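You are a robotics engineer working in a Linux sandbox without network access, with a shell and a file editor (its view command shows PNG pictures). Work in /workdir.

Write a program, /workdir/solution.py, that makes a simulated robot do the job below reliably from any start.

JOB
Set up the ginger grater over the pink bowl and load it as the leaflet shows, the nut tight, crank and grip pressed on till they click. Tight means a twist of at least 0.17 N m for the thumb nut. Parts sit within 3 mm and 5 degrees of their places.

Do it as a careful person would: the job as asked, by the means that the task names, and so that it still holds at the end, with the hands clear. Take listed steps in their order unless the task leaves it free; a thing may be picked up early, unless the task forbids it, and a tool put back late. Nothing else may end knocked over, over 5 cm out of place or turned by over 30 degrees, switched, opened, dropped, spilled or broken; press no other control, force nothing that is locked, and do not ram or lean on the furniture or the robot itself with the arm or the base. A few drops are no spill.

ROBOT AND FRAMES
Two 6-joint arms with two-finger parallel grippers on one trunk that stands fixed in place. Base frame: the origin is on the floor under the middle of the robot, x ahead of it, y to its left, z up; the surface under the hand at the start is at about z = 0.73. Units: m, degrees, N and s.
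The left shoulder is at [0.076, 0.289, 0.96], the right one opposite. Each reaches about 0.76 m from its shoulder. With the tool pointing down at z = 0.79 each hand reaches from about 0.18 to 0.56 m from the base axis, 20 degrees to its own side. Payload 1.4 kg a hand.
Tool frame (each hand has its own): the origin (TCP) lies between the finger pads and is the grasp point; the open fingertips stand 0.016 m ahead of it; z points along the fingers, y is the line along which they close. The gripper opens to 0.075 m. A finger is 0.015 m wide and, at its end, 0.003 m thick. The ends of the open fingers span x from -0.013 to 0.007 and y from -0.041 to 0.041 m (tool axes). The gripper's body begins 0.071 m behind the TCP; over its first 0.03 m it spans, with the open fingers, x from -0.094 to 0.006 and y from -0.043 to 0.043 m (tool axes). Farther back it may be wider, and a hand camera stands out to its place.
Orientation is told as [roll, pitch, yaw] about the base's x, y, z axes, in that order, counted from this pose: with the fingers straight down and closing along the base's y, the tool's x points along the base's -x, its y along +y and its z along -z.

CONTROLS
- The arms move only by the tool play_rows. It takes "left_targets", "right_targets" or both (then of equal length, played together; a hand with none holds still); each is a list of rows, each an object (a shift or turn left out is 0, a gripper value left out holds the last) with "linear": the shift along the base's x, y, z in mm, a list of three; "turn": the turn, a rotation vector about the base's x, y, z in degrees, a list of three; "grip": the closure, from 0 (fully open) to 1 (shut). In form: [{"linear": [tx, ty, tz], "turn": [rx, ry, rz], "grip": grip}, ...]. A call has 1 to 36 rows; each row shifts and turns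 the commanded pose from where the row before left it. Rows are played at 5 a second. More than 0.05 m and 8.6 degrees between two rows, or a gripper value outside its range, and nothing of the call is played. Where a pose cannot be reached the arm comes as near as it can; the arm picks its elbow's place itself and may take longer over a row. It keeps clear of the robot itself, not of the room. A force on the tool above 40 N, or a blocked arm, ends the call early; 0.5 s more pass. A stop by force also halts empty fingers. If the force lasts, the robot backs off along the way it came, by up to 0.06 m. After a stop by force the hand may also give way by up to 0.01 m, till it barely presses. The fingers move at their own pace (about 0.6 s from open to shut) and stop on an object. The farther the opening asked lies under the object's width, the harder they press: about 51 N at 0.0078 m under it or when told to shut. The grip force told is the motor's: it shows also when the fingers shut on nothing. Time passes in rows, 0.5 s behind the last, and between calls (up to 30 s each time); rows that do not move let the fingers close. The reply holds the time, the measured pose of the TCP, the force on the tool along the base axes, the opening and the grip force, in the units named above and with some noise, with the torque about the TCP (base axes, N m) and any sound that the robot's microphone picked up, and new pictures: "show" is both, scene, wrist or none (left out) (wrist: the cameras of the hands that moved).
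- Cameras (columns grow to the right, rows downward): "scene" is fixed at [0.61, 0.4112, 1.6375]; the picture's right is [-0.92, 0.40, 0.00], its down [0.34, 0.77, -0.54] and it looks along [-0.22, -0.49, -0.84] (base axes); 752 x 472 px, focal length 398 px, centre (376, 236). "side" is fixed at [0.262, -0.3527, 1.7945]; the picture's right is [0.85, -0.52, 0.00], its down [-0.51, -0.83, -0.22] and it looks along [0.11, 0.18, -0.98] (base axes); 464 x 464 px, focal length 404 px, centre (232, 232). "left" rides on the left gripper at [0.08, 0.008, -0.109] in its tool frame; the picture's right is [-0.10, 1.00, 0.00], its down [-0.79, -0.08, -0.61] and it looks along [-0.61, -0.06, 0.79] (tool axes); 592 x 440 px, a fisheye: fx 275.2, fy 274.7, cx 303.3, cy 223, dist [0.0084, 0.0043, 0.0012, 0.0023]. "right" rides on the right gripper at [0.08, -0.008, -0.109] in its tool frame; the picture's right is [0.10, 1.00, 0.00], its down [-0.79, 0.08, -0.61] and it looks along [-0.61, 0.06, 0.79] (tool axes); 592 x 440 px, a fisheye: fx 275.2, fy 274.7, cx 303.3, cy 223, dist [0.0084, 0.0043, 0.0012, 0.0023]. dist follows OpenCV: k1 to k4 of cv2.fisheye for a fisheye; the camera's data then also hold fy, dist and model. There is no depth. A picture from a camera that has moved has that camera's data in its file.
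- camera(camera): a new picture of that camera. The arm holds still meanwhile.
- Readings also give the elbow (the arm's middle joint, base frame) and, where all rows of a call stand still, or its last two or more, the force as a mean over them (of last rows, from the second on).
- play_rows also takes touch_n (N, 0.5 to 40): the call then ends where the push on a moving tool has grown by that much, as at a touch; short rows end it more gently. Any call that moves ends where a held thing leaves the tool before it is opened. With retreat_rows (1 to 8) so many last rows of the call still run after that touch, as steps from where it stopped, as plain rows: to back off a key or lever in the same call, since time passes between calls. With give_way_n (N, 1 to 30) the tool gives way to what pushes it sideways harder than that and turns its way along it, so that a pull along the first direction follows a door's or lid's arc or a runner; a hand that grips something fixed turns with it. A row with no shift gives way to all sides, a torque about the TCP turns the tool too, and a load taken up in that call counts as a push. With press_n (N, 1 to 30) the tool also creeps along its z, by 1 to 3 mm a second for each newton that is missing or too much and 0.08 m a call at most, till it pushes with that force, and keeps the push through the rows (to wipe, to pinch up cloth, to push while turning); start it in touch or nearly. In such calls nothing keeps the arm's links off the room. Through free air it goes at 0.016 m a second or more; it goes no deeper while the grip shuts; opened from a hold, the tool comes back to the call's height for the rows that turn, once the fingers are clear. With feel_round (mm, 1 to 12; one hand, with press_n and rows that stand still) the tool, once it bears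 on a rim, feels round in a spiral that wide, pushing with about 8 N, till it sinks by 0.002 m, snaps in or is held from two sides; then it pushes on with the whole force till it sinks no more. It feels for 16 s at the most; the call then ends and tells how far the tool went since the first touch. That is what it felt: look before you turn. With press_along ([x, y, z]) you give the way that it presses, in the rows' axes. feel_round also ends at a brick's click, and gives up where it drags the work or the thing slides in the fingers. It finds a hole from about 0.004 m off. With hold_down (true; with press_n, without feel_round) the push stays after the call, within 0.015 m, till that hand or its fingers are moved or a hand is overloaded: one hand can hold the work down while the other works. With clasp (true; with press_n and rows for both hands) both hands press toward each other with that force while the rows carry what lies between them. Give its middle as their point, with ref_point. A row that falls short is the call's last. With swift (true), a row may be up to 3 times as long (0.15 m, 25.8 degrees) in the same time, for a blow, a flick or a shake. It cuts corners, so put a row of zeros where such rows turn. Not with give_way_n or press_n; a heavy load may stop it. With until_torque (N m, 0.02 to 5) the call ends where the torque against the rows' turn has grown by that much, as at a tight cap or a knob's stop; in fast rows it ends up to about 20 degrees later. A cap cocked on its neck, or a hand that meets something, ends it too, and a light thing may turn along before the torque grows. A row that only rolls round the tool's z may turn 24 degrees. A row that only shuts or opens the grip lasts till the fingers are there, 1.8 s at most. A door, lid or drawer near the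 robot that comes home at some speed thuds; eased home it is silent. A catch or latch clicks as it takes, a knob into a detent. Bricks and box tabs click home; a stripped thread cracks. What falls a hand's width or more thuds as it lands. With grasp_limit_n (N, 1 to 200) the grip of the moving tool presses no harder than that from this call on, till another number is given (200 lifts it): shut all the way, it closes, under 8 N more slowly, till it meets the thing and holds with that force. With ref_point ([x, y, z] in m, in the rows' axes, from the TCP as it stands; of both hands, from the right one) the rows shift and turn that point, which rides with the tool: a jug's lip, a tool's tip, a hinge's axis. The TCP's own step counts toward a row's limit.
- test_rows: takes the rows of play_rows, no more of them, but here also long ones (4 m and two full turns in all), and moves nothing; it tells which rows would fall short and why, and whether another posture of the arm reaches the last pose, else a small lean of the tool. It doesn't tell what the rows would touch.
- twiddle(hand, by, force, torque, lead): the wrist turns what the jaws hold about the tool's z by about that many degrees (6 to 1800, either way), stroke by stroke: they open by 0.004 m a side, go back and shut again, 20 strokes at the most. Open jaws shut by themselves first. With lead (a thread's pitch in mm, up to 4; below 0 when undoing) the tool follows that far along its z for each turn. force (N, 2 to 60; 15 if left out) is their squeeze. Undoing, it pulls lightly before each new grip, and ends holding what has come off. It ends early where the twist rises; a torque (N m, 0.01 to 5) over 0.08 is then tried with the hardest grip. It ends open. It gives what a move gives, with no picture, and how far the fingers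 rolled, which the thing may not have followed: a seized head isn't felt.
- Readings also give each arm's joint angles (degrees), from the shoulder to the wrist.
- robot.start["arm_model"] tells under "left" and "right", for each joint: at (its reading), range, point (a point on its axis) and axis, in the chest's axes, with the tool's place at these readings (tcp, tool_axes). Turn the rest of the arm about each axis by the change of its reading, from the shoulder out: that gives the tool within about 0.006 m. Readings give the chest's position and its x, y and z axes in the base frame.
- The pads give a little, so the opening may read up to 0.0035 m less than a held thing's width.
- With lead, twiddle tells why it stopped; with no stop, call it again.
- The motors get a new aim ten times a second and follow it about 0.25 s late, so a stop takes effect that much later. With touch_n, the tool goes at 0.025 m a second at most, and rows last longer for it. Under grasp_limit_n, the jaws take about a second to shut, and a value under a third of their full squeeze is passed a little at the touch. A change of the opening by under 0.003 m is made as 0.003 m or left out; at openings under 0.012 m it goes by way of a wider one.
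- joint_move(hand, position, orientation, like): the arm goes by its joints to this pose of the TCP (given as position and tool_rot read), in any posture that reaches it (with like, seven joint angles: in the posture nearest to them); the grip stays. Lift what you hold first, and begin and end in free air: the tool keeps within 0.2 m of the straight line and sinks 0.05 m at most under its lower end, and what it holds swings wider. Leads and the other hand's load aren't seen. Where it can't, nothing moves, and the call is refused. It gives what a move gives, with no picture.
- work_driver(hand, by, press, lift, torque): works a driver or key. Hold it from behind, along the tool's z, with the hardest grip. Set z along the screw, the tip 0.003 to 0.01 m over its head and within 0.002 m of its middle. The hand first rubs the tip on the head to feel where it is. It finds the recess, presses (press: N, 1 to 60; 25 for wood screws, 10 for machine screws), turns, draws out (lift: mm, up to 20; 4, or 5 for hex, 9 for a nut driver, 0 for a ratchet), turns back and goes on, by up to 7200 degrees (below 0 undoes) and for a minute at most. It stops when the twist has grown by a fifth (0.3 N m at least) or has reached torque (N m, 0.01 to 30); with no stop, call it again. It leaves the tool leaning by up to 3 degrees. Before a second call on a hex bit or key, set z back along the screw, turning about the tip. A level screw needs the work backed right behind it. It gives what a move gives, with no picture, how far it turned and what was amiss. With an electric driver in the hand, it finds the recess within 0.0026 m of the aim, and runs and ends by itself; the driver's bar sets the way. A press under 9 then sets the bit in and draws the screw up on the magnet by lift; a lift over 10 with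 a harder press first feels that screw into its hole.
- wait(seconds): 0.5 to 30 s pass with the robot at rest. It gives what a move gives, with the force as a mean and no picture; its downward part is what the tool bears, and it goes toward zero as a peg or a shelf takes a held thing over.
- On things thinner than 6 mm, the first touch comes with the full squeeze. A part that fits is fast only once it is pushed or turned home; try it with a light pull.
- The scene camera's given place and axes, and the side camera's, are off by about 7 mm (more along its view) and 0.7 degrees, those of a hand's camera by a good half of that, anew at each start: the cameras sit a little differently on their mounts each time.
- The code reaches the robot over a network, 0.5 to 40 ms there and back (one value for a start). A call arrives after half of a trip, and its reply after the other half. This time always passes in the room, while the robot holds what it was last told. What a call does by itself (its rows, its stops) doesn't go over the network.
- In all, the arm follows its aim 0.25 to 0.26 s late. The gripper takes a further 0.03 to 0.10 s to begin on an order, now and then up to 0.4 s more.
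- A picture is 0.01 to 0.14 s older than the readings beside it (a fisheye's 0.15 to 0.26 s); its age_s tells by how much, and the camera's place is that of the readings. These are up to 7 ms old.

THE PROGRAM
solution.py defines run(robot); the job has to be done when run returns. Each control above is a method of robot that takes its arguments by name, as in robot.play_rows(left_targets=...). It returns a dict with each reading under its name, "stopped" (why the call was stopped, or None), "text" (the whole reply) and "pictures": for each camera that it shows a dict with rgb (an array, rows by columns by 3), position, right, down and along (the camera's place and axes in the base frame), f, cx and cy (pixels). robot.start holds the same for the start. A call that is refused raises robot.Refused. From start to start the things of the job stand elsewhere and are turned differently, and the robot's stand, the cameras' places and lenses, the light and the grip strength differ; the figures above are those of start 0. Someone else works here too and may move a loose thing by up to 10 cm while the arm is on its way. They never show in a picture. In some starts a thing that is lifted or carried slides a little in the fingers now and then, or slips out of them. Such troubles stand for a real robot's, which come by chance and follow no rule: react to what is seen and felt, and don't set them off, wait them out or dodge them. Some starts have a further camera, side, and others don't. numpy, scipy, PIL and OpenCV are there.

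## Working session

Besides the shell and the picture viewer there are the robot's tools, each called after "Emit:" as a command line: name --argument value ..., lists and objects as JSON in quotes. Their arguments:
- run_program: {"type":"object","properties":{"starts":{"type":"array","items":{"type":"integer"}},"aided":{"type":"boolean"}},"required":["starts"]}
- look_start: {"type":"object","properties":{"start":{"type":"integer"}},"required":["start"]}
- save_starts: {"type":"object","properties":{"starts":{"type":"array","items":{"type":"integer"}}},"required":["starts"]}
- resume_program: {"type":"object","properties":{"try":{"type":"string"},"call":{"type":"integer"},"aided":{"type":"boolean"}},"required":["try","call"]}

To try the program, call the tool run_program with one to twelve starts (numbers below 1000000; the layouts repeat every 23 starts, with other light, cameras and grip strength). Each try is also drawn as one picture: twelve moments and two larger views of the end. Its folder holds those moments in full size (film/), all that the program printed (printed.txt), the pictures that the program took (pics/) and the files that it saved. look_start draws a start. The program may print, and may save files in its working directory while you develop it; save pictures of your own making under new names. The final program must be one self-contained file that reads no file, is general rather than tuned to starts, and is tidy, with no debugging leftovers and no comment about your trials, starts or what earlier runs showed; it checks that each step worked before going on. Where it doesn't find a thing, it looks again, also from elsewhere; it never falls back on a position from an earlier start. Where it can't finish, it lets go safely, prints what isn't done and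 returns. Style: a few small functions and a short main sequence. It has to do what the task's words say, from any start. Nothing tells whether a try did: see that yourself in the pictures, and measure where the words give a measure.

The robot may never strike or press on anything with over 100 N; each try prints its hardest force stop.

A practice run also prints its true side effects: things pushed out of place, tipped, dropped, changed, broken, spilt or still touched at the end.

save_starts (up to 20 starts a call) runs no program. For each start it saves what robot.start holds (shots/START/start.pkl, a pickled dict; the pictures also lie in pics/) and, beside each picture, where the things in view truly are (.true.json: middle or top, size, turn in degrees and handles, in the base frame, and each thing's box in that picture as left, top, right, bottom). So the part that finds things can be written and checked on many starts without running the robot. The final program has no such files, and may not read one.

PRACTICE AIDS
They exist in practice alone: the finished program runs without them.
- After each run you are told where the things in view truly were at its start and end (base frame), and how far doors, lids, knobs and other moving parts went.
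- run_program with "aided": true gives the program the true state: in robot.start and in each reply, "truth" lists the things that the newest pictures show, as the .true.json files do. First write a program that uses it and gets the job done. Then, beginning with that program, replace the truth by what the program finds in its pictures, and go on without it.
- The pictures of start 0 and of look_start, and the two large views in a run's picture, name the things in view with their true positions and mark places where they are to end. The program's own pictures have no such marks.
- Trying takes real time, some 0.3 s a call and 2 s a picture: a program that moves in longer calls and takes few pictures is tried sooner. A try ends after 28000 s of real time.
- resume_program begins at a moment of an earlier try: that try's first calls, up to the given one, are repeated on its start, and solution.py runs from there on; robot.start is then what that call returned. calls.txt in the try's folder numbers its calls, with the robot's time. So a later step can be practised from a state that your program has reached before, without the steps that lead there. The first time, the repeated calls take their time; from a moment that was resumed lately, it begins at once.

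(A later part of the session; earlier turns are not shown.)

```bash
cd /workdir/dev; grep -n 'let_go(' ../src/*; cat > /tmp/e.py <<'E'
import sys; sys.path.insert(0,'/workdir/dev')
from sub import *
sub('75','def let_go(arm, parent=None, spare=14):','def let_go(arm, parent=None):')
sub('75','set_jaws(arm, arm.width + spare)','set_jaws(arm, arm.width + 14)')
E
cat ../src/78*
```

```text
../src/75_handle.py:85:def let_go(arm, parent=None, spare=14):
../src/75_handle.py:114:    let_go(arm, arm.world)
../src/75_handle.py:259:    let_go(arm, seat.host)
../src/76_base.py:100:        let_go(arm)
../src/77_nut.py:79:    let_go(arm)
../src/78_crank.py:81:        let_go(arm)
../src/78_crank.py:104:            let_go(world.left)
../src/80_job.py:28:                let_go(arm)
# ---------------------------------------------------------------- the drum, the crank and its grip

DRUM_PLACE = shift(-2.8, 0, 52.3) @ turn("y", -90)
CRANK_PLACE = shift(z=-44.6) @ turn("x", 180) @ turn("z", -90)
GRIP_PLACE = shift(56, 0, 14)
HUB_HIDDEN = np.where(CRANK.grasps[:, 0, 0] > 0, 20, 0)
CRANK_GRAZED = 100 * np.maximum(GRIP.grasps[:, 2, 2] + 0.42, 0) ** 2


def fit_drum(world):
    """Slides the drum in, rolled as far as the arm's reach calls for."""
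    seats = [Seat(world.drum, world.housing, DRUM_PLACE @ turn("z", -roll), 70, push=6, clear=38, mouth=-25, short=10, arm=world.left)
             for roll in (0, 9, 18, 27)]
    lifting = np.minimum(grasp_costs(world.left, world.drum, [world.drum.pose], LIFT)[0], 20)
    fit_part(min(seats, key=lambda seat: (lifting + seat.costs(world.left)).min() + seats.index(seat) / 3))


def back_drum(world, angle=0):
    """Takes hold of the drum with the left hand, and keeps it pushed into the housing."""
    arm, drum, way = world.left, world.drum, -world.drum.pose[:3, 2]
    take_hold(arm, drum, *best_grasp(arm, drum, DRUM, (8 if angle else 28) * way, angle))
    drive({arm: arm.read})
    slide(arm, way, 20, 6)
    drive({arm: arm.read + arm.strain(arm.read, 3 * way)})
    drum.put(world.housing, DRUM_PLACE @ turn("z", yaw_of(inv(DRUM_PLACE) @ drum.place)), spread(0.6, 0.6, 1.5, 1, 1, 3))
    world.housing.loosen(spread(0.7, 1))


def press_crank(arm, crank):
    """Presses the hub on with the fingertips, while the other hand pushes back, till it clicks."""
    world, way = arm.world, -crank.pose[:3, 2]
    touch, _ = best_grasp(arm, crank, HUB_PRESS, 25 * way)
    set_jaws(arm, 0)
    travel(arm, arm.joints_for(crank.pose @ shift(z=35) @ touch))
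    for height in (15, 0, -3):
        look(arm, world.housing, crank)
        glide(arm, crank.pose @ shift(z=height) @ touch)
    settle(arm, crank.pose @ shift(z=-3) @ touch)
    slide(arm, way, 15, 2)
    starts = {each: each.read for each in world.arms}
    for force in itertools.takewhile(lambda _: not world.clicked, range(5, 36, 3)):
        pushes = {arm: force * way, arm.other: -(force + 4) * way}
        drive({each: start + each.strain(start, pushes[each]) for each, start in starts.items()}, 0.1)
    drive({arm: starts[arm], arm.other: starts[arm.other] + arm.other.strain(starts[arm.other], -3 * way)}, 0.15)
    glide(arm, shift(*-40 * way) @ arm.pose)


def confirm_click(seat):
    if not seat.thing.world.clicked:
        confirm(seat)
        raise Setback(f"the {seat.thing.name} does not click")
    seat.thing.put(seat.host, seat.place @ turn("z", yaw_of(inv(seat.place) @ seat.thing.place)), spread(0.4, 0.4, 1, 1, 1, 3))


def fit_crank(world):
    seat = Seat(world.crank, world.drum, CRANK_PLACE, 13.9, push=3, short=14, handicap=HUB_HIDDEN, arm=world.right)
    if not world.crank.fitted:
        later = Seat(world.grip, world.drum, CRANK_PLACE @ GRIP_PLACE, 16, short=8, handicap=CRANK_GRAZED, arm=world.right)
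        fetch(world.grip, later.costs, pick_up=False)
        carry_to(fetch(world.crank, seat.costs), seat)
        world.clicked = False
    if not world.left.busy:
        back_drum(world)
    if not world.crank.fitted:
        insert(world.right, seat)
    if not world.clicked:
        press_crank(world.right, world.crank)
    confirm_click(seat)


def fit_grip(world):
    """Slides the grip on its pin, and squeezes it home with the jaws across it and the crank."""
    arm, grip = world.right, world.grip
    seat = Seat(grip, world.crank, GRIP_PLACE, 16, push=3, short=8, handicap=CRANK_GRAZED, arm=arm)
    if not grip.fitted:
        world.clicked = False
        crank_angle(world)
        fit_part(seat)
    if not world.clicked:
        take_hold(arm, grip, *best_grasp(arm, grip, GRIP_CLAMP))
        let_go(arm)
    confirm_click(seat)


def crank_angle(world):
    """Finds how the drum is turned. Tells how far it has to go on clockwise till the crank hangs down."""
    arm, drum, crank = world.right, world.drum, world.crank
    point_camera(arm, crank.pose[:3, 3], [crank], crank.pose[:3, :2].T, 170)
    view = photograph(arm)
    observe(view, world.housing, world.column, world.base)
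    group = [(t.shape, inv(crank.pose) @ t.pose) for t in (crank, world.grip) if t.fitted]
    guesses = {angle: inv(view.camera.pose) @ drum.pose @ turn("z", angle) @ crank.place for angle in range(-180, 180, 6)}
    merits = {angle: fit(view, group, guess, spread(2, 2, 2, 1, 1, 2), guess).merit for angle, guess in guesses.items()}
    drum.put(world.housing, drum.place @ turn("z", max(merits, key=merits.get)), spread(0.5, 0.5, 1.5, 0.5, 0.5, 5))
    if observe(view, crank).score < SEEN:
        raise Setback("the crank is not seen on its shaft")
    return yaw_of(inv(crank.pose) @ turn("y", 90))


def hang_crank(world):
    """Turns the drum till the crank hangs straight down, and leaves it pushed home."""
    for stroke in range(9):
        if world.left.busy:
            let_go(world.left)
        angle = np.clip(crank_angle(world), -25, 25)
        if abs(angle) < 3 * min(stroke, 2):
            return
        back_drum(world, angle)
        twist(world.left, world.drum.pose, angle, 4, 4)
    raise Setback("the crank does not hang straight down")
```

```bash
cd /workdir/dev; python3 /tmp/e.py; python3 build.py m; cp -r ../src ../old/src_070; df -h /workdir | tail -1
```

```text
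/dev/vda        252G   12G   70G  14% /
```

Emit:
run_program --starts '[148,149,150,151,152,153,154,155,156,157,158,159]'

```text
start 148: the program ran to its end; ended at 1915 s after 1412 calls; force stops 0; side effects: none; picture: runs/070_start148/film.png
truly, at the start (base frame, m): grater base middle [0.395, -0.021, 0.745], turned -157.0 degrees; catch bowl middle [0.499, 0.242, 0.76], turned -25.0 degrees; grater column middle [0.303, -0.242, 0.765], turned -80.0 degrees; drum housing middle [0.618, -0.141, 0.778], turned 103.0 degrees; grating drum middle [0.287, 0.225, 0.764], turned 85.0 degrees; feed hopper middle [0.483, -0.268, 0.758], turned -103.0 degrees; ginger chunk middle [0.441, 0.409, 0.748], turned 66.0 degrees; ginger chunk middle [0.487, 0.125, 0.748], turned -175.0 degrees; pusher middle [0.632, -0.25, 0.764], turned -51.0 degrees; thumb nut middle [0.287, -0.461, 0.739], turned -97.0 degrees; grater crank middle [0.608, -0.412, 0.74], turned -92.0 degrees; crank grip middle [0.584, -0.04, 0.742], turned 80.0 degrees; drum cradle middle [0.288, 0.235, 0.742], turned -95.0 degrees; leaflet middle [0.788, -0.096, 0.863], turned -92.0 degrees
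truly, at the end (base frame, m): grater base middle [0.41, -0.009, 0.745], turned -110.0 degrees; catch bowl middle [0.424, 0.027, 0.774], turned -65.0 degrees; grater column middle [0.379, -0.062, 0.779], turned -110.0 degrees; drum housing middle [0.391, -0.061, 0.844], turned -112.0 degrees; grating drum middle [0.392, -0.058, 0.847], turned 158.0 degrees; feed hopper middle [0.392, -0.059, 0.907], turned -111.0 degrees; ginger chunk middle [0.389, -0.068, 0.89], turned -22.0 degrees; ginger chunk middle [0.4, -0.044, 0.89], turned 160.0 degrees; pusher middle [0.391, -0.059, 0.942], turned -110.0 degrees; thumb nut middle [0.341, -0.048, 0.76], turned -30.0 degrees; grater crank middle [0.368, -0.112, 0.821], turned 161.0 degrees; crank grip middle [0.36, -0.126, 0.793], turned -22.0 degrees; drum cradle middle [0.288, 0.235, 0.742], turned -95.0 degrees
first ginger: the ginger has toppled in the hopper
The grater is set up and loaded.

start 149: the program ran to its end; ended at 1583 s after 1183 calls; force stops 0; side effects: none; picture: runs/070_start149/film.png
truly, at the start (base frame, m): grater base middle [0.423, -0.041, 0.745], turned -26.0 degrees; catch bowl middle [0.536, 0.238, 0.76], turned -69.0 degrees; grater column middle [0.484, -0.211, 0.765], turned -105.0 degrees; drum housing middle [0.601, -0.407, 0.778], turned 24.0 degrees; grating drum middle [0.31, 0.15, 0.764], turned 78.0 degrees; feed hopper middle [0.445, -0.294, 0.758], turned -32.0 degrees; ginger chunk middle [0.46, 0.465, 0.748], turned -116.0 degrees; ginger chunk middle [0.307, 0.287, 0.748], turned 88.0 degrees; pusher middle [0.419, -0.533, 0.764], turned 24.0 degrees; thumb nut middle [0.366, -0.181, 0.739], turned -17.0 degrees; grater crank middle [0.419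, -0.39, 0.74], turned -155.0 degrees; crank grip middle [0.37, -0.254, 0.742], turned -84.0 degrees; drum cradle middle [0.312, 0.159, 0.742], turned -102.0 degrees
truly, at the end (base frame, m): grater base middle [0.408, 0.019, 0.745], turned -107.0 degrees; catch bowl middle [0.42, 0.055, 0.774], turned -89.0 degrees; grater column middle [0.379, -0.035, 0.779], turned -107.0 degrees; drum housing middle [0.391, -0.033, 0.844], turned -107.0 degrees; grating drum middle [0.392, -0.03, 0.847], turned 163.0 degrees; feed hopper middle [0.391, -0.032, 0.907], turned 73.0 degrees; ginger chunk middle [0.386, -0.044, 0.89], turned -177.0 degrees; ginger chunk middle [0.395, -0.021, 0.89], turned 144.0 degrees; pusher middle [0.391, -0.032, 0.942], turned 73.0 degrees; thumb nut middle [0.341, -0.023, 0.76], turned -67.0 degrees; grater crank middle [0.372, -0.087, 0.821], turned 166.0 degrees; crank grip middle [0.365, -0.101, 0.793], turned -17.0 degrees; drum cradle middle [0.312, 0.159, 0.742], turned -102.0 degrees
The grater is set up and loaded.

start 150: the program ran to its end; ended at 1442 s after 1081 calls; force stops 0; side effects: none; picture: runs/070_start150/film.png
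truly, at the start (base frame, m): grater base middle [0.314, -0.065, 0.745], turned -139.0 degrees; catch bowl middle [0.517, 0.066, 0.76], turned 4.0 degrees; grater column middle [0.247, -0.318, 0.765], turned 35.0 degrees; drum housing middle [0.511, -0.307, 0.778], turned 79.0 degrees; grating drum middle [0.393, 0.21, 0.764], turned 94.0 degrees; feed hopper middle [0.631, -0.495, 0.758], turned 117.0 degrees; ginger chunk middle [0.271, 0.215, 0.748], turned 103.0 degrees; ginger chunk middle [0.557, 0.303, 0.748], turned -171.0 degrees; pusher middle [0.409, -0.431, 0.764], turned -115.0 degrees; thumb nut middle [0.325, -0.378, 0.739], turned 123.0 degrees; grater crank middle [0.507, -0.408, 0.74], turned -6.0 degrees; crank grip middle [0.403, -0.567, 0.742], turned -13.0 degrees; drum cradle middle [0.392, 0.22, 0.742], turned -86.0 degrees
truly, at the end (base frame, m): grater base middle [0.361, -0.069, 0.745], turned -116.0 degrees; catch bowl middle [0.378, -0.035, 0.774], turned -18.0 degrees; grater column middle [0.325, -0.118, 0.779], turned -116.0 degrees; drum housing middle [0.337, -0.118, 0.844], turned -115.0 degrees; grating drum middle [0.338, -0.115, 0.847], turned 155.0 degrees; feed hopper middle [0.338, -0.117, 0.907], turned -115.0 degrees; ginger chunk middle [0.345, -0.102, 0.89], turned 108.0 degrees; ginger chunk middle [0.333, -0.128, 0.89], turned 86.0 degrees; pusher middle [0.338, -0.116, 0.942], turned -115.0 degrees; thumb nut middle [0.288, -0.101, 0.76], turned 133.0 degrees; grater crank middle [0.31, -0.168, 0.821], turned 157.0 degrees; crank grip middle [0.301, -0.182, 0.793], turned -25.0 degrees; drum cradle middle [0.392, 0.219, 0.742], turned -86.0 degrees
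The grater is set up and loaded.

start 151: the program ran to its end; ended at 1659 s after 1210 calls; force stops 0; side effects: none; picture: runs/070_start151/film.png
truly, at the start (base frame, m): grater base middle [0.372, -0.073, 0.745], turned -8.0 degrees; catch bowl middle [0.537, 0.326, 0.76], turned -97.0 degrees; grater column middle [0.62, -0.236, 0.765], turned 117.0 degrees; drum housing middle [0.605, -0.354, 0.778], turned 29.0 degrees; grating drum middle [0.402, 0.154, 0.764], turned 84.0 degrees; feed hopper middle [0.56, -0.039, 0.758], turned 68.0 degrees; ginger chunk middle [0.228, 0.285, 0.748], turned 10.0 degrees; ginger chunk middle [0.318, 0.269, 0.748], turned 168.0 degrees; pusher middle [0.389, -0.486, 0.764], turned -87.0 degrees; thumb nut middle [0.457, -0.429, 0.739], turned 77.0 degrees; grater crank middle [0.376, -0.292, 0.74], turned -133.0 degrees; crank grip middle [0.231, -0.269, 0.742], turned -157.0 degrees; drum cradle middle [0.403, 0.163, 0.742], turned -96.0 degrees
truly, at the end (base frame, m): grater base middle [0.373, -0.027, 0.745], turned -103.0 degrees; catch bowl middle [0.381, 0.011, 0.774], turned -144.0 degrees; grater column middle [0.348, -0.082, 0.779], turned -103.0 degrees; drum housing middle [0.36, -0.079, 0.844], turned -101.0 degrees; grating drum middle [0.36, -0.076, 0.847], turned 169.0 degrees; feed hopper middle [0.36, -0.077, 0.907], turned 79.0 degrees; ginger chunk middle [0.361, -0.064, 0.89], turned -147.0 degrees; ginger chunk middle [0.357, -0.088, 0.89], turned -127.0 degrees; pusher middle [0.36, -0.077, 0.943], turned 79.0 degrees; thumb nut middle [0.309, -0.073, 0.76], turned 78.0 degrees; grater crank middle [0.347, -0.134, 0.821], turned 171.0 degrees; crank grip middle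 [0.342, -0.15, 0.792], turned -11.0 degrees; drum cradle middle [0.403, 0.163, 0.742], turned -97.0 degrees
crank: the right hand met something
The grater is set up and loaded.

start 152: the program ran to its end; ended at 1516 s after 1118 calls; force stops 0; side effects: none; picture: runs/070_start152/film.png
truly, at the start (base frame, m): grater base middle [0.378, 0.079, 0.745], turned -89.0 degrees; catch bowl middle [0.455, 0.298, 0.76], turned 96.0 degrees; grater column middle [0.229, 0.131, 0.765], turned 26.0 degrees; drum housing middle [0.314, -0.349, 0.778], turned -145.0 degrees; grating drum middle [0.242, 0.312, 0.764], turned 93.0 degrees; feed hopper middle [0.412, -0.251, 0.758], turned 25.0 degrees; ginger chunk middle [0.385, 0.429, 0.748], turned 81.0 degrees; ginger chunk middle [0.425, 0.521, 0.748], turned -131.0 degrees; pusher middle [0.416, -0.51, 0.764], turned -77.0 degrees; thumb nut middle [0.311, -0.095, 0.739], turned -9.0 degrees; grater crank middle [0.502, -0.07, 0.74], turned 125.0 degrees; crank grip middle [0.209, -0.234, 0.742], turned 64.0 degrees; drum cradle middle [0.242, 0.321, 0.742], turned -87.0 degrees; leaflet middle [0.693, 0.051, 0.863], turned -89.0 degrees
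truly, at the end (base frame, m): grater base middle [0.382, 0.1, 0.745], turned -109.0 degrees; catch bowl middle [0.396, 0.137, 0.775], turned 74.0 degrees; grater column middle [0.351, 0.047, 0.779], turned -109.0 degrees; drum housing middle [0.364, 0.049, 0.844], turned -109.0 degrees; grating drum middle [0.365, 0.052, 0.847], turned 161.0 degrees; feed hopper middle [0.364, 0.051, 0.907], turned 72.0 degrees; ginger chunk middle [0.36, 0.041, 0.89], turned -27.0 degrees; ginger chunk middle [0.368, 0.067, 0.89], turned -152.0 degrees; pusher middle [0.363, 0.052, 0.943], turned 72.0 degrees; thumb nut middle [0.313, 0.06, 0.76], turned 34.0 degrees; grater crank middle [0.345, -0.005, 0.821], turned 165.0 degrees; crank grip middle [0.34, -0.02, 0.792], turned -19.0 degrees; drum cradle middle [0.242, 0.321, 0.742], turned -87.0 degrees
setting the base in reach: the base lies the other way round
second ginger: the second_ginger is not where it was
The grater is set up and loaded.

start 153: the program ran to its end; ended at 1625 s after 1203 calls; force stops 0; side effects: none; picture: runs/070_start153/film.png
truly, at the start (base frame, m): grater base middle [0.438, 0.086, 0.745], turned -152.0 degrees; catch bowl middle [0.591, -0.075, 0.76], turned -80.0 degrees; grater column middle [0.358, -0.083, 0.765], turned -136.0 degrees; drum housing middle [0.517, -0.224, 0.778], turned 133.0 degrees; grating drum middle [0.74, 0.228, 0.764], turned 36.0 degrees; feed hopper middle [0.428, -0.364, 0.758], turned 60.0 degrees; ginger chunk middle [0.629, 0.142, 0.748], turned -41.0 degrees; ginger chunk middle [0.603, 0.307, 0.748], turned -175.0 degrees; pusher middle [0.304, -0.36, 0.764], turned 130.0 degrees; thumb nut middle [0.408, -0.204, 0.739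], turned 86.0 degrees; grater crank middle [0.26, -0.179, 0.74], turned 17.0 degrees; crank grip middle [0.184, -0.261, 0.742], turned -23.0 degrees
truly, at the end (base frame, m): grater base middle [0.426, 0.011, 0.745], turned -111.0 degrees; catch bowl middle [0.442, 0.048, 0.775], turned -54.0 degrees; grater column middle [0.394, -0.041, 0.779], turned -111.0 degrees; drum housing middle [0.406, -0.04, 0.844], turned -111.0 degrees; grating drum middle [0.407, -0.037, 0.847], turned 159.0 degrees; feed hopper middle [0.406, -0.038, 0.907], turned 70.0 degrees; ginger chunk middle [0.413, -0.026, 0.89], turned -164.0 degrees; ginger chunk middle [0.401, -0.049, 0.89], turned 170.0 degrees; pusher middle [0.406, -0.037, 0.943], turned -111.0 degrees; thumb nut middle [0.356, -0.026, 0.76], turned 112.0 degrees; grater crank middle [0.385, -0.092, 0.821], turned 162.0 degrees; crank grip middle [0.378, -0.107, 0.792], turned -21.0 degrees; tape measure middle [0.382, -0.594, 0.763], turned -123.0 degrees
The grater is set up and loaded.

start 154: the program ran to its end; ended at 1677 s after 1248 calls; force stops 0; side effects: none; picture: runs/070_start154/film.png
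truly, at the start (base frame, m): grater base middle [0.484, -0.047, 0.745], turned 44.0 degrees; catch bowl middle [0.529, 0.176, 0.76], turned -6.0 degrees; grater column middle [0.365, -0.483, 0.765], turned -26.0 degrees; drum housing middle [0.634, -0.313, 0.778], turned 67.0 degrees; grating drum middle [0.4, 0.175, 0.764], turned 89.0 degrees; feed hopper middle [0.371, -0.24, 0.758], turned 3.0 degrees; ginger chunk middle [0.463, 0.394, 0.748], turned 107.0 degrees; ginger chunk middle [0.319, 0.124, 0.748], turned -106.0 degrees; pusher middle [0.463, -0.373, 0.764], turned -152.0 degrees; thumb nut middle [0.528, -0.38, 0.739], turned -138.0 degrees; grater crank middle [0.586, -0.595, 0.74], turned -78.0 degrees; crank grip middle [0.558, -0.27, 0.742], turned -89.0 degrees; drum cradle middle [0.4, 0.185, 0.742], turned -92.0 degrees
truly, at the end (base frame, m): grater base middle [0.389, -0.018, 0.745], turned -99.0 degrees; catch bowl middle [0.396, 0.02, 0.774], turned -41.0 degrees; grater column middle [0.369, -0.076, 0.779], turned -98.0 degrees; drum housing middle [0.38, -0.072, 0.844], turned -96.0 degrees; grating drum middle [0.381, -0.068, 0.847], turned 174.0 degrees; feed hopper middle [0.38, -0.071, 0.907], turned 84.0 degrees; ginger chunk middle [0.383, -0.055, 0.89], turned -34.0 degrees; ginger chunk middle [0.378, -0.079, 0.89], turned 170.0 degrees; pusher middle [0.38, -0.071, 0.942], turned -96.0 degrees; thumb nut middle [0.329, -0.069, 0.76], turned -96.0 degrees; grater crank middle [0.371, -0.127, 0.821], turned 176.0 degrees; crank grip middle [0.367, -0.143, 0.793], turned -6.0 degrees; drum cradle middle [0.401, 0.184, 0.742], turned -91.0 degrees
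setting the base in reach: the base is not where it was
The grater is set up and loaded.

start 155: the program ran to its end; ended at 1739 s after 1260 calls; force stops 0; side effects: none; picture: runs/070_start155/film.png
truly, at the start (base frame, m): grater base middle [0.58, 0.055, 0.745], turned 33.0 degrees; catch bowl middle [0.553, 0.39, 0.76], turned 89.0 degrees; grater column middle [0.381, -0.352, 0.765], turned -62.0 degrees; drum housing middle [0.655, -0.125, 0.778], turned -84.0 degrees; grating drum middle [0.399, 0.312, 0.764], turned 71.0 degrees; feed hopper middle [0.531, -0.121, 0.758], turned 170.0 degrees; ginger chunk middle [0.472, 0.527, 0.748], turned -168.0 degrees; ginger chunk middle [0.428, 0.417, 0.748], turned -170.0 degrees; pusher middle [0.373, -0.239, 0.764], turned 116.0 degrees; thumb nut middle [0.571, -0.43, 0.739], turned 42.0 degrees; grater crank middle [0.363, 0.056, 0.74], turned 157.0 degrees; crank grip middle [0.37, -0.081, 0.742], turned 97.0 degrees; drum cradle middle [0.402, 0.321, 0.742], turned -109.0 degrees
truly, at the end (base frame, m): grater base middle [0.403, 0.066, 0.745], turned -102.0 degrees; catch bowl middle [0.412, 0.103, 0.774], turned 35.0 degrees; grater column middle [0.38, 0.01, 0.779], turned -102.0 degrees; drum housing middle [0.391, 0.013, 0.844], turned -101.0 degrees; grating drum middle [0.392, 0.016, 0.847], turned 169.0 degrees; feed hopper middle [0.391, 0.015, 0.907], turned -101.0 degrees; ginger chunk middle [0.392, 0.03, 0.89], turned 60.0 degrees; ginger chunk middle [0.388, 0.003, 0.89], turned 100.0 degrees; pusher middle [0.39, 0.016, 0.943], turned -101.0 degrees; thumb nut middle [0.34, 0.018, 0.76], turned -56.0 degrees; grater crank middle [0.379, -0.042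, 0.821], turned 172.0 degrees; crank grip middle [0.375, -0.058, 0.792], turned -11.0 degrees; drum cradle middle [0.402, 0.321, 0.742], turned -109.0 degrees
The grater is set up and loaded.

start 156: the program ran to its end; ended at 1681 s after 1229 calls; force stops 0; side effects: none; picture: runs/070_start156/film.png
truly, at the start (base frame, m): grater base middle [0.567, 0.038, 0.745], turned 84.0 degrees; catch bowl middle [0.468, 0.241, 0.76], turned 104.0 degrees; grater column middle [0.467, -0.174, 0.765], turned 178.0 degrees; drum housing middle [0.562, -0.192, 0.778], turned -53.0 degrees; grating drum middle [0.3, 0.147, 0.764], turned 75.0 degrees; feed hopper middle [0.348, -0.215, 0.758], turned 173.0 degrees; ginger chunk middle [0.45, 0.476, 0.748], turned -124.0 degrees; ginger chunk middle [0.349, 0.506, 0.748], turned 148.0 degrees; pusher middle [0.621, -0.315, 0.764], turned -43.0 degrees; thumb nut middle [0.407, -0.043, 0.739], turned -77.0 degrees; grater crank middle [0.33, -0.065, 0.74], turned -132.0 degrees; crank grip middle [0.514, -0.404, 0.742], turned 61.0 degrees; drum cradle middle [0.303, 0.156, 0.742], turned -105.0 degrees
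truly, at the end (base frame, m): grater base middle [0.402, 0.019, 0.745], turned -111.0 degrees; catch bowl middle [0.416, 0.055, 0.774], turned 75.0 degrees; grater column middle [0.369, -0.033, 0.779], turned -111.0 degrees; drum housing middle [0.381, -0.032, 0.844], turned -110.0 degrees; grating drum middle [0.382, -0.028, 0.847], turned 160.0 degrees; feed hopper middle [0.382, -0.03, 0.907], turned -109.0 degrees; ginger chunk middle [0.385, -0.015, 0.89], turned 169.0 degrees; ginger chunk middle [0.377, -0.042, 0.89], turned 38.0 degrees; pusher middle [0.381, -0.029, 0.943], turned 71.0 degrees; thumb nut middle [0.332, -0.018, 0.76], turned 67.0 degrees; grater crank middle [0.361, -0.084, 0.821], turned 163.0 degrees; crank grip middle [0.354, -0.098, 0.792], turned -20.0 degrees; drum cradle middle [0.302, 0.156, 0.742], turned -105.0 degrees
The grater is set up and loaded.

start 157: the program ran to its end; ended at 1762 s after 1297 calls; force stops 0; side effects: none; picture: runs/070_start157/film.png
truly, at the start (base frame, m): grater base middle [0.422, -0.044, 0.745], turned 4.0 degrees; catch bowl middle [0.578, 0.127, 0.76], turned 168.0 degrees; grater column middle [0.312, -0.368, 0.765], turned 74.0 degrees; drum housing middle [0.621, -0.024, 0.778], turned 141.0 degrees; grating drum middle [0.312, 0.133, 0.764], turned 74.0 degrees; feed hopper middle [0.548, -0.26, 0.758], turned 52.0 degrees; ginger chunk middle [0.678, 0.285, 0.748], turned -171.0 degrees; ginger chunk middle [0.613, 0.381, 0.748], turned 154.0 degrees; pusher middle [0.659, -0.377, 0.764], turned 49.0 degrees; thumb nut middle [0.418, -0.252, 0.739], turned -25.0 degrees; grater crank middle [0.347, -0.164, 0.74], turned 171.0 degrees; crank grip middle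 [0.462, -0.336, 0.742], turned -41.0 degrees; drum cradle middle [0.315, 0.142, 0.742], turned -106.0 degrees
truly, at the end (base frame, m): grater base middle [0.397, -0.048, 0.745], turned -101.0 degrees; catch bowl middle [0.405, -0.01, 0.774], turned 128.0 degrees; grater column middle [0.375, -0.105, 0.779], turned -101.0 degrees; drum housing middle [0.386, -0.101, 0.844], turned -100.0 degrees; grating drum middle [0.387, -0.098, 0.847], turned 170.0 degrees; feed hopper middle [0.387, -0.099, 0.907], turned 80.0 degrees; ginger chunk middle [0.389, -0.09, 0.89], turned 133.0 degrees; ginger chunk middle [0.384, -0.114, 0.89], turned 114.0 degrees; pusher middle [0.386, -0.098, 0.943], turned 80.0 degrees; thumb nut middle [0.335, -0.097, 0.76], turned 176.0 degrees; grater crank middle [0.377, -0.157, 0.821], turned -14.0 degrees; crank grip middle [0.374, -0.173, 0.792], turned -10.0 degrees; drum cradle middle [0.314, 0.142, 0.742], turned -107.0 degrees
setting the base in reach: the base is not where it was
The grater is set up and loaded.

start 158: the program ran to its end; ended at 2336 s after 1490 calls; force stops 0; side effects: none; picture: runs/070_start158/film.png
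truly, at the start (base frame, m): grater base middle [0.478, -0.023, 0.745], turned -99.0 degrees; catch bowl middle [0.651, 0.141, 0.76], turned -89.0 degrees; grater column middle [0.395, -0.372, 0.765], turned 150.0 degrees; drum housing middle [0.502, -0.229, 0.778], turned -22.0 degrees; grating drum middle [0.367, 0.224, 0.764], turned 108.0 degrees; feed hopper middle [0.593, -0.354, 0.758], turned 13.0 degrees; ginger chunk middle [0.544, 0.408, 0.748], turned 89.0 degrees; ginger chunk middle [0.554, 0.207, 0.748], turned -12.0 degrees; pusher middle [0.5, -0.328, 0.764], turned -70.0 degrees; thumb nut middle [0.545, -0.482, 0.739], turned 18.0 degrees; grater crank middle [0.644, 0.018, 0.74], turned -111.0 degrees; crank grip middle [0.674, -0.348, 0.742], turned -26.0 degrees; drum cradle middle [0.364, 0.233, 0.742], turned -72.0 degrees
truly, at the end (base frame, m): grater base middle [0.426, -0.043, 0.745], turned -112.0 degrees; catch bowl middle [0.441, -0.008, 0.774], turned -161.0 degrees; grater column middle [0.392, -0.094, 0.779], turned -112.0 degrees; drum housing middle [0.405, -0.093, 0.844], turned -111.0 degrees; grating drum middle [0.406, -0.09, 0.847], turned 159.0 degrees; feed hopper middle [0.405, -0.092, 0.907], turned 69.0 degrees; ginger chunk middle [0.399, -0.104, 0.89], turned 7.0 degrees; ginger chunk middle [0.409, -0.081, 0.89], turned -92.0 degrees; pusher middle [0.404, -0.091, 0.943], turned 69.0 degrees; thumb nut middle [0.355, -0.079, 0.76], turned -143.0 degrees; grater crank middle [0.384, -0.146, 0.821], turned 162.0 degrees; crank grip middle [0.377, -0.16, 0.792], turned -21.0 degrees; drum cradle middle [0.364, 0.233, 0.742], turned -72.0 degrees
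setting the base in reach: not found: crank
thumb nut: the nut slipped out of the fingers
The grater is set up and loaded.

start 159: the program ran to its end; ended at 1525 s after 1141 calls; force stops 0; side effects: none; picture: runs/070_start159/film.png
truly, at the start (base frame, m): grater base middle [0.552, 0.015, 0.745], turned -74.0 degrees; catch bowl middle [0.474, 0.266, 0.76], turned 166.0 degrees; grater column middle [0.517, -0.198, 0.765], turned -78.0 degrees; drum housing middle [0.395, -0.273, 0.778], turned 159.0 degrees; grating drum middle [0.306, 0.158, 0.764], turned 101.0 degrees; feed hopper middle [0.585, -0.391, 0.758], turned 70.0 degrees; ginger chunk middle [0.275, 0.333, 0.748], turned -165.0 degrees; ginger chunk middle [0.63, 0.198, 0.748], turned -43.0 degrees; pusher middle [0.312, -0.431, 0.764], turned 5.0 degrees; thumb nut middle [0.343, -0.074, 0.739], turned 154.0 degrees; grater crank middle [0.641, -0.295, 0.74], turned 63.0 degrees; crank grip middle [0.379, -0.183, 0.742], turned 48.0 degrees; drum cradle middle [0.304, 0.167, 0.742], turned -79.0 degrees
truly, at the end (base frame, m): grater base middle [0.428, 0.026, 0.745], turned -121.0 degrees; catch bowl middle [0.449, 0.059, 0.774], turned 134.0 degrees; grater column middle [0.387, -0.02, 0.779], turned -121.0 degrees; drum housing middle [0.4, -0.021, 0.844], turned -120.0 degrees; grating drum middle [0.401, -0.018, 0.847], turned 150.0 degrees; feed hopper middle [0.401, -0.02, 0.907], turned -120.0 degrees; ginger chunk middle [0.407, -0.01, 0.89], turned 75.0 degrees; ginger chunk middle [0.395, -0.032, 0.89], turned -58.0 degrees; pusher middle [0.401, -0.02, 0.943], turned 60.0 degrees; thumb nut middle [0.353, 0.001, 0.76], turned -101.0 degrees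; grater crank middle [0.369, -0.068, 0.821], turned 152.0 degrees; crank grip middle [0.359, -0.081, 0.792], turned -30.0 degrees; drum cradle middle [0.304, 0.167, 0.742], turned -80.0 degrees
pusher: the robot was in its own way
The grater is set up and loaded.
```

```bash
cd /workdir; C=200 ./B 070_start159 'own way' 8; echo; ./B 070_start151 'met something' 22; echo; Y='miss' ./S 070_start158 0 330 | uniq | head -50
```

```text
1071 miss [0.3 -0.1 27. -0. -0. -0.]
1074 slid 8.40 of 7.03 F 0.53
1074 miss [0.1 -0.1 18.6 -0. -0. -0.]
1075 miss [0. -0.3 18.6 -0. -0. -0.]
1084 slid 17.84 of 22.63 F 0.74
1084 miss [-0.4 -0.7 0.8 -0.6 -0.4 0.1]
1084 > let_go right hopper
1087 !! play_rows None right : row 5 (row 5: the arm would meet the other arm; short by 0.007 m and 0.0 degrees)
1087 SETBACK the robot was in its own way

 747 SNAP 6 cpu 192.36 t 1059.10
 747 STEP crank
 747 > fetch grip _
 747 > inspect grip
 747 > travel left [20. -10. 110. 65. 0. 0.]
 748 > travel right [17.4 28. 118.4 81.3 -27.7 109.7]
 751 see r crank 0.77 59 d [2.2 -0.9 1.6 -0.5 0.1 0.6] sd 4.40
 751 see r grip 0.80 52 d [-0.2 -0.2 -0.1 -0.5 -0. -0.] sd 1.82
 751 see r grip 0.80 52 d [-0. -0. -0. -0.2 -0. 0.] sd 0.89
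 751 > fetch crank _
 751 > inspect crank
 751 > travel right [-33.7 37.3 114.3 76.7 26.8 102.7]
 753 see r crank 0.65 87 d [1.3 -1.5 -0.1 -0.4 -0.7 0.6] sd 4.03
 753 see r grip 0.78 40 d [0.3 1.3 -0.6 0.5 0.3 0.] sd 1.71
 753 see r grip 0.78 40 d [0.6 0.2 -0.5 0.2 0.1 -0.] sd 0.90
 753 > pick right crank [56. 12.8 26.3 76.6 -76.6 64.3] 8
 754 > travel right [-4.4 13.6 134.3 21.9 -2.5 37.2]
 756 see r crank 0.80 86 d [-1.5 -0.1 -3.6 0.8 -0.2 -0.2] sd 4.01
 758 see r crank 0.82 98 d [0.2 -0.8 -0.6 0.1 -0.3 0.1] sd 1.37
 760 see r crank 0.77 90 d [-0.1 0.1 -0.8 0.3 -0.2 -0.1] sd 1.08
 761 LAG [1.2 0.3 -4.7]
 762 LAG [2.1 0.4 -7.3]
 764 SETBACK the right hand met something

 0 STEP finding the parts
 21 > inspect grip
 23 base 4.2/0.52 bowl 4.2/2.36 drum 3.1/1.95 hous 5.0/0.50 colu 2.2/0.55 push 3.9/3.33 cran 2.2/0.99 ging 2.1/1.16 seco 4.4/2.81 nut 1.8/1.56 grip 1.
 23 SNAP 0 cpu 55.44 t 79.40
 23 STEP setting the base in reach
 23 > inspect base
 26 plan [483.1 -21.8] -98.63 (1 427 -42 -108) ()
 26 > drag _ 1 .. ..
 43 hauled [-68.3 -8. -0.9] of [-63.6 -10.5 0.] align 1.00 w 5.30 F [-21.3 2.1 0.1]
 43 > let_go left
 46 > inspect base
 49 plan [430. -41.6] -111.76 ()
 49 > clear_away crank
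 49 > fetch crank _
 49 > inspect crank
 67 > inspect crank
 70 > rake crank
 85 slid 26.70 of 35 F 5.58
 87 > inspect crank
 104 > inspect crank
 135 > inspect crank
 137 > inspect crank
 145 > inspect crank
 179 SETBACK not found: crank
 179 > inspect crank
 204 > inspect crank
 207 > inspect crank
 209 > inspect crank
 211 > inspect crank
 213 > inspect base
 216 plan [431.3 -38.2] -111.62 (crank)
 216 > clear_away crank
 216 > fetch crank _
 216 > inspect crank
 219 > inspect crank
 221 > clear_away bowl [583.3 60.4 730. 0. 0. 0.] [543.7 129.4 730. 0. 0. 0.]
 221 > fetch bowl _
 221 > inspect bowl
 223 > pick left bowl [-52.5 30.3 59.9 -87.8 152.1 -10.6] 4
 238 > put_aside left ..
 238 > set_down left [480. 259.2 730. 0. 0. -153.4]
 249 slid 7.11 of 16 F 4.13
 249 > let_go left _
 252 > inspect crank
 255 > pick right crank [38. 10.4 7. 87.8 -23.5 -23.5] 14
 270 > put_aside right ..
 270 > set_down right [579.6 -112.8 743. 39.1 -107.6 -110.7]
 281 slid 5.71 of 16 F 3.11
 281 > let_go right _
 284 > inspect base
```

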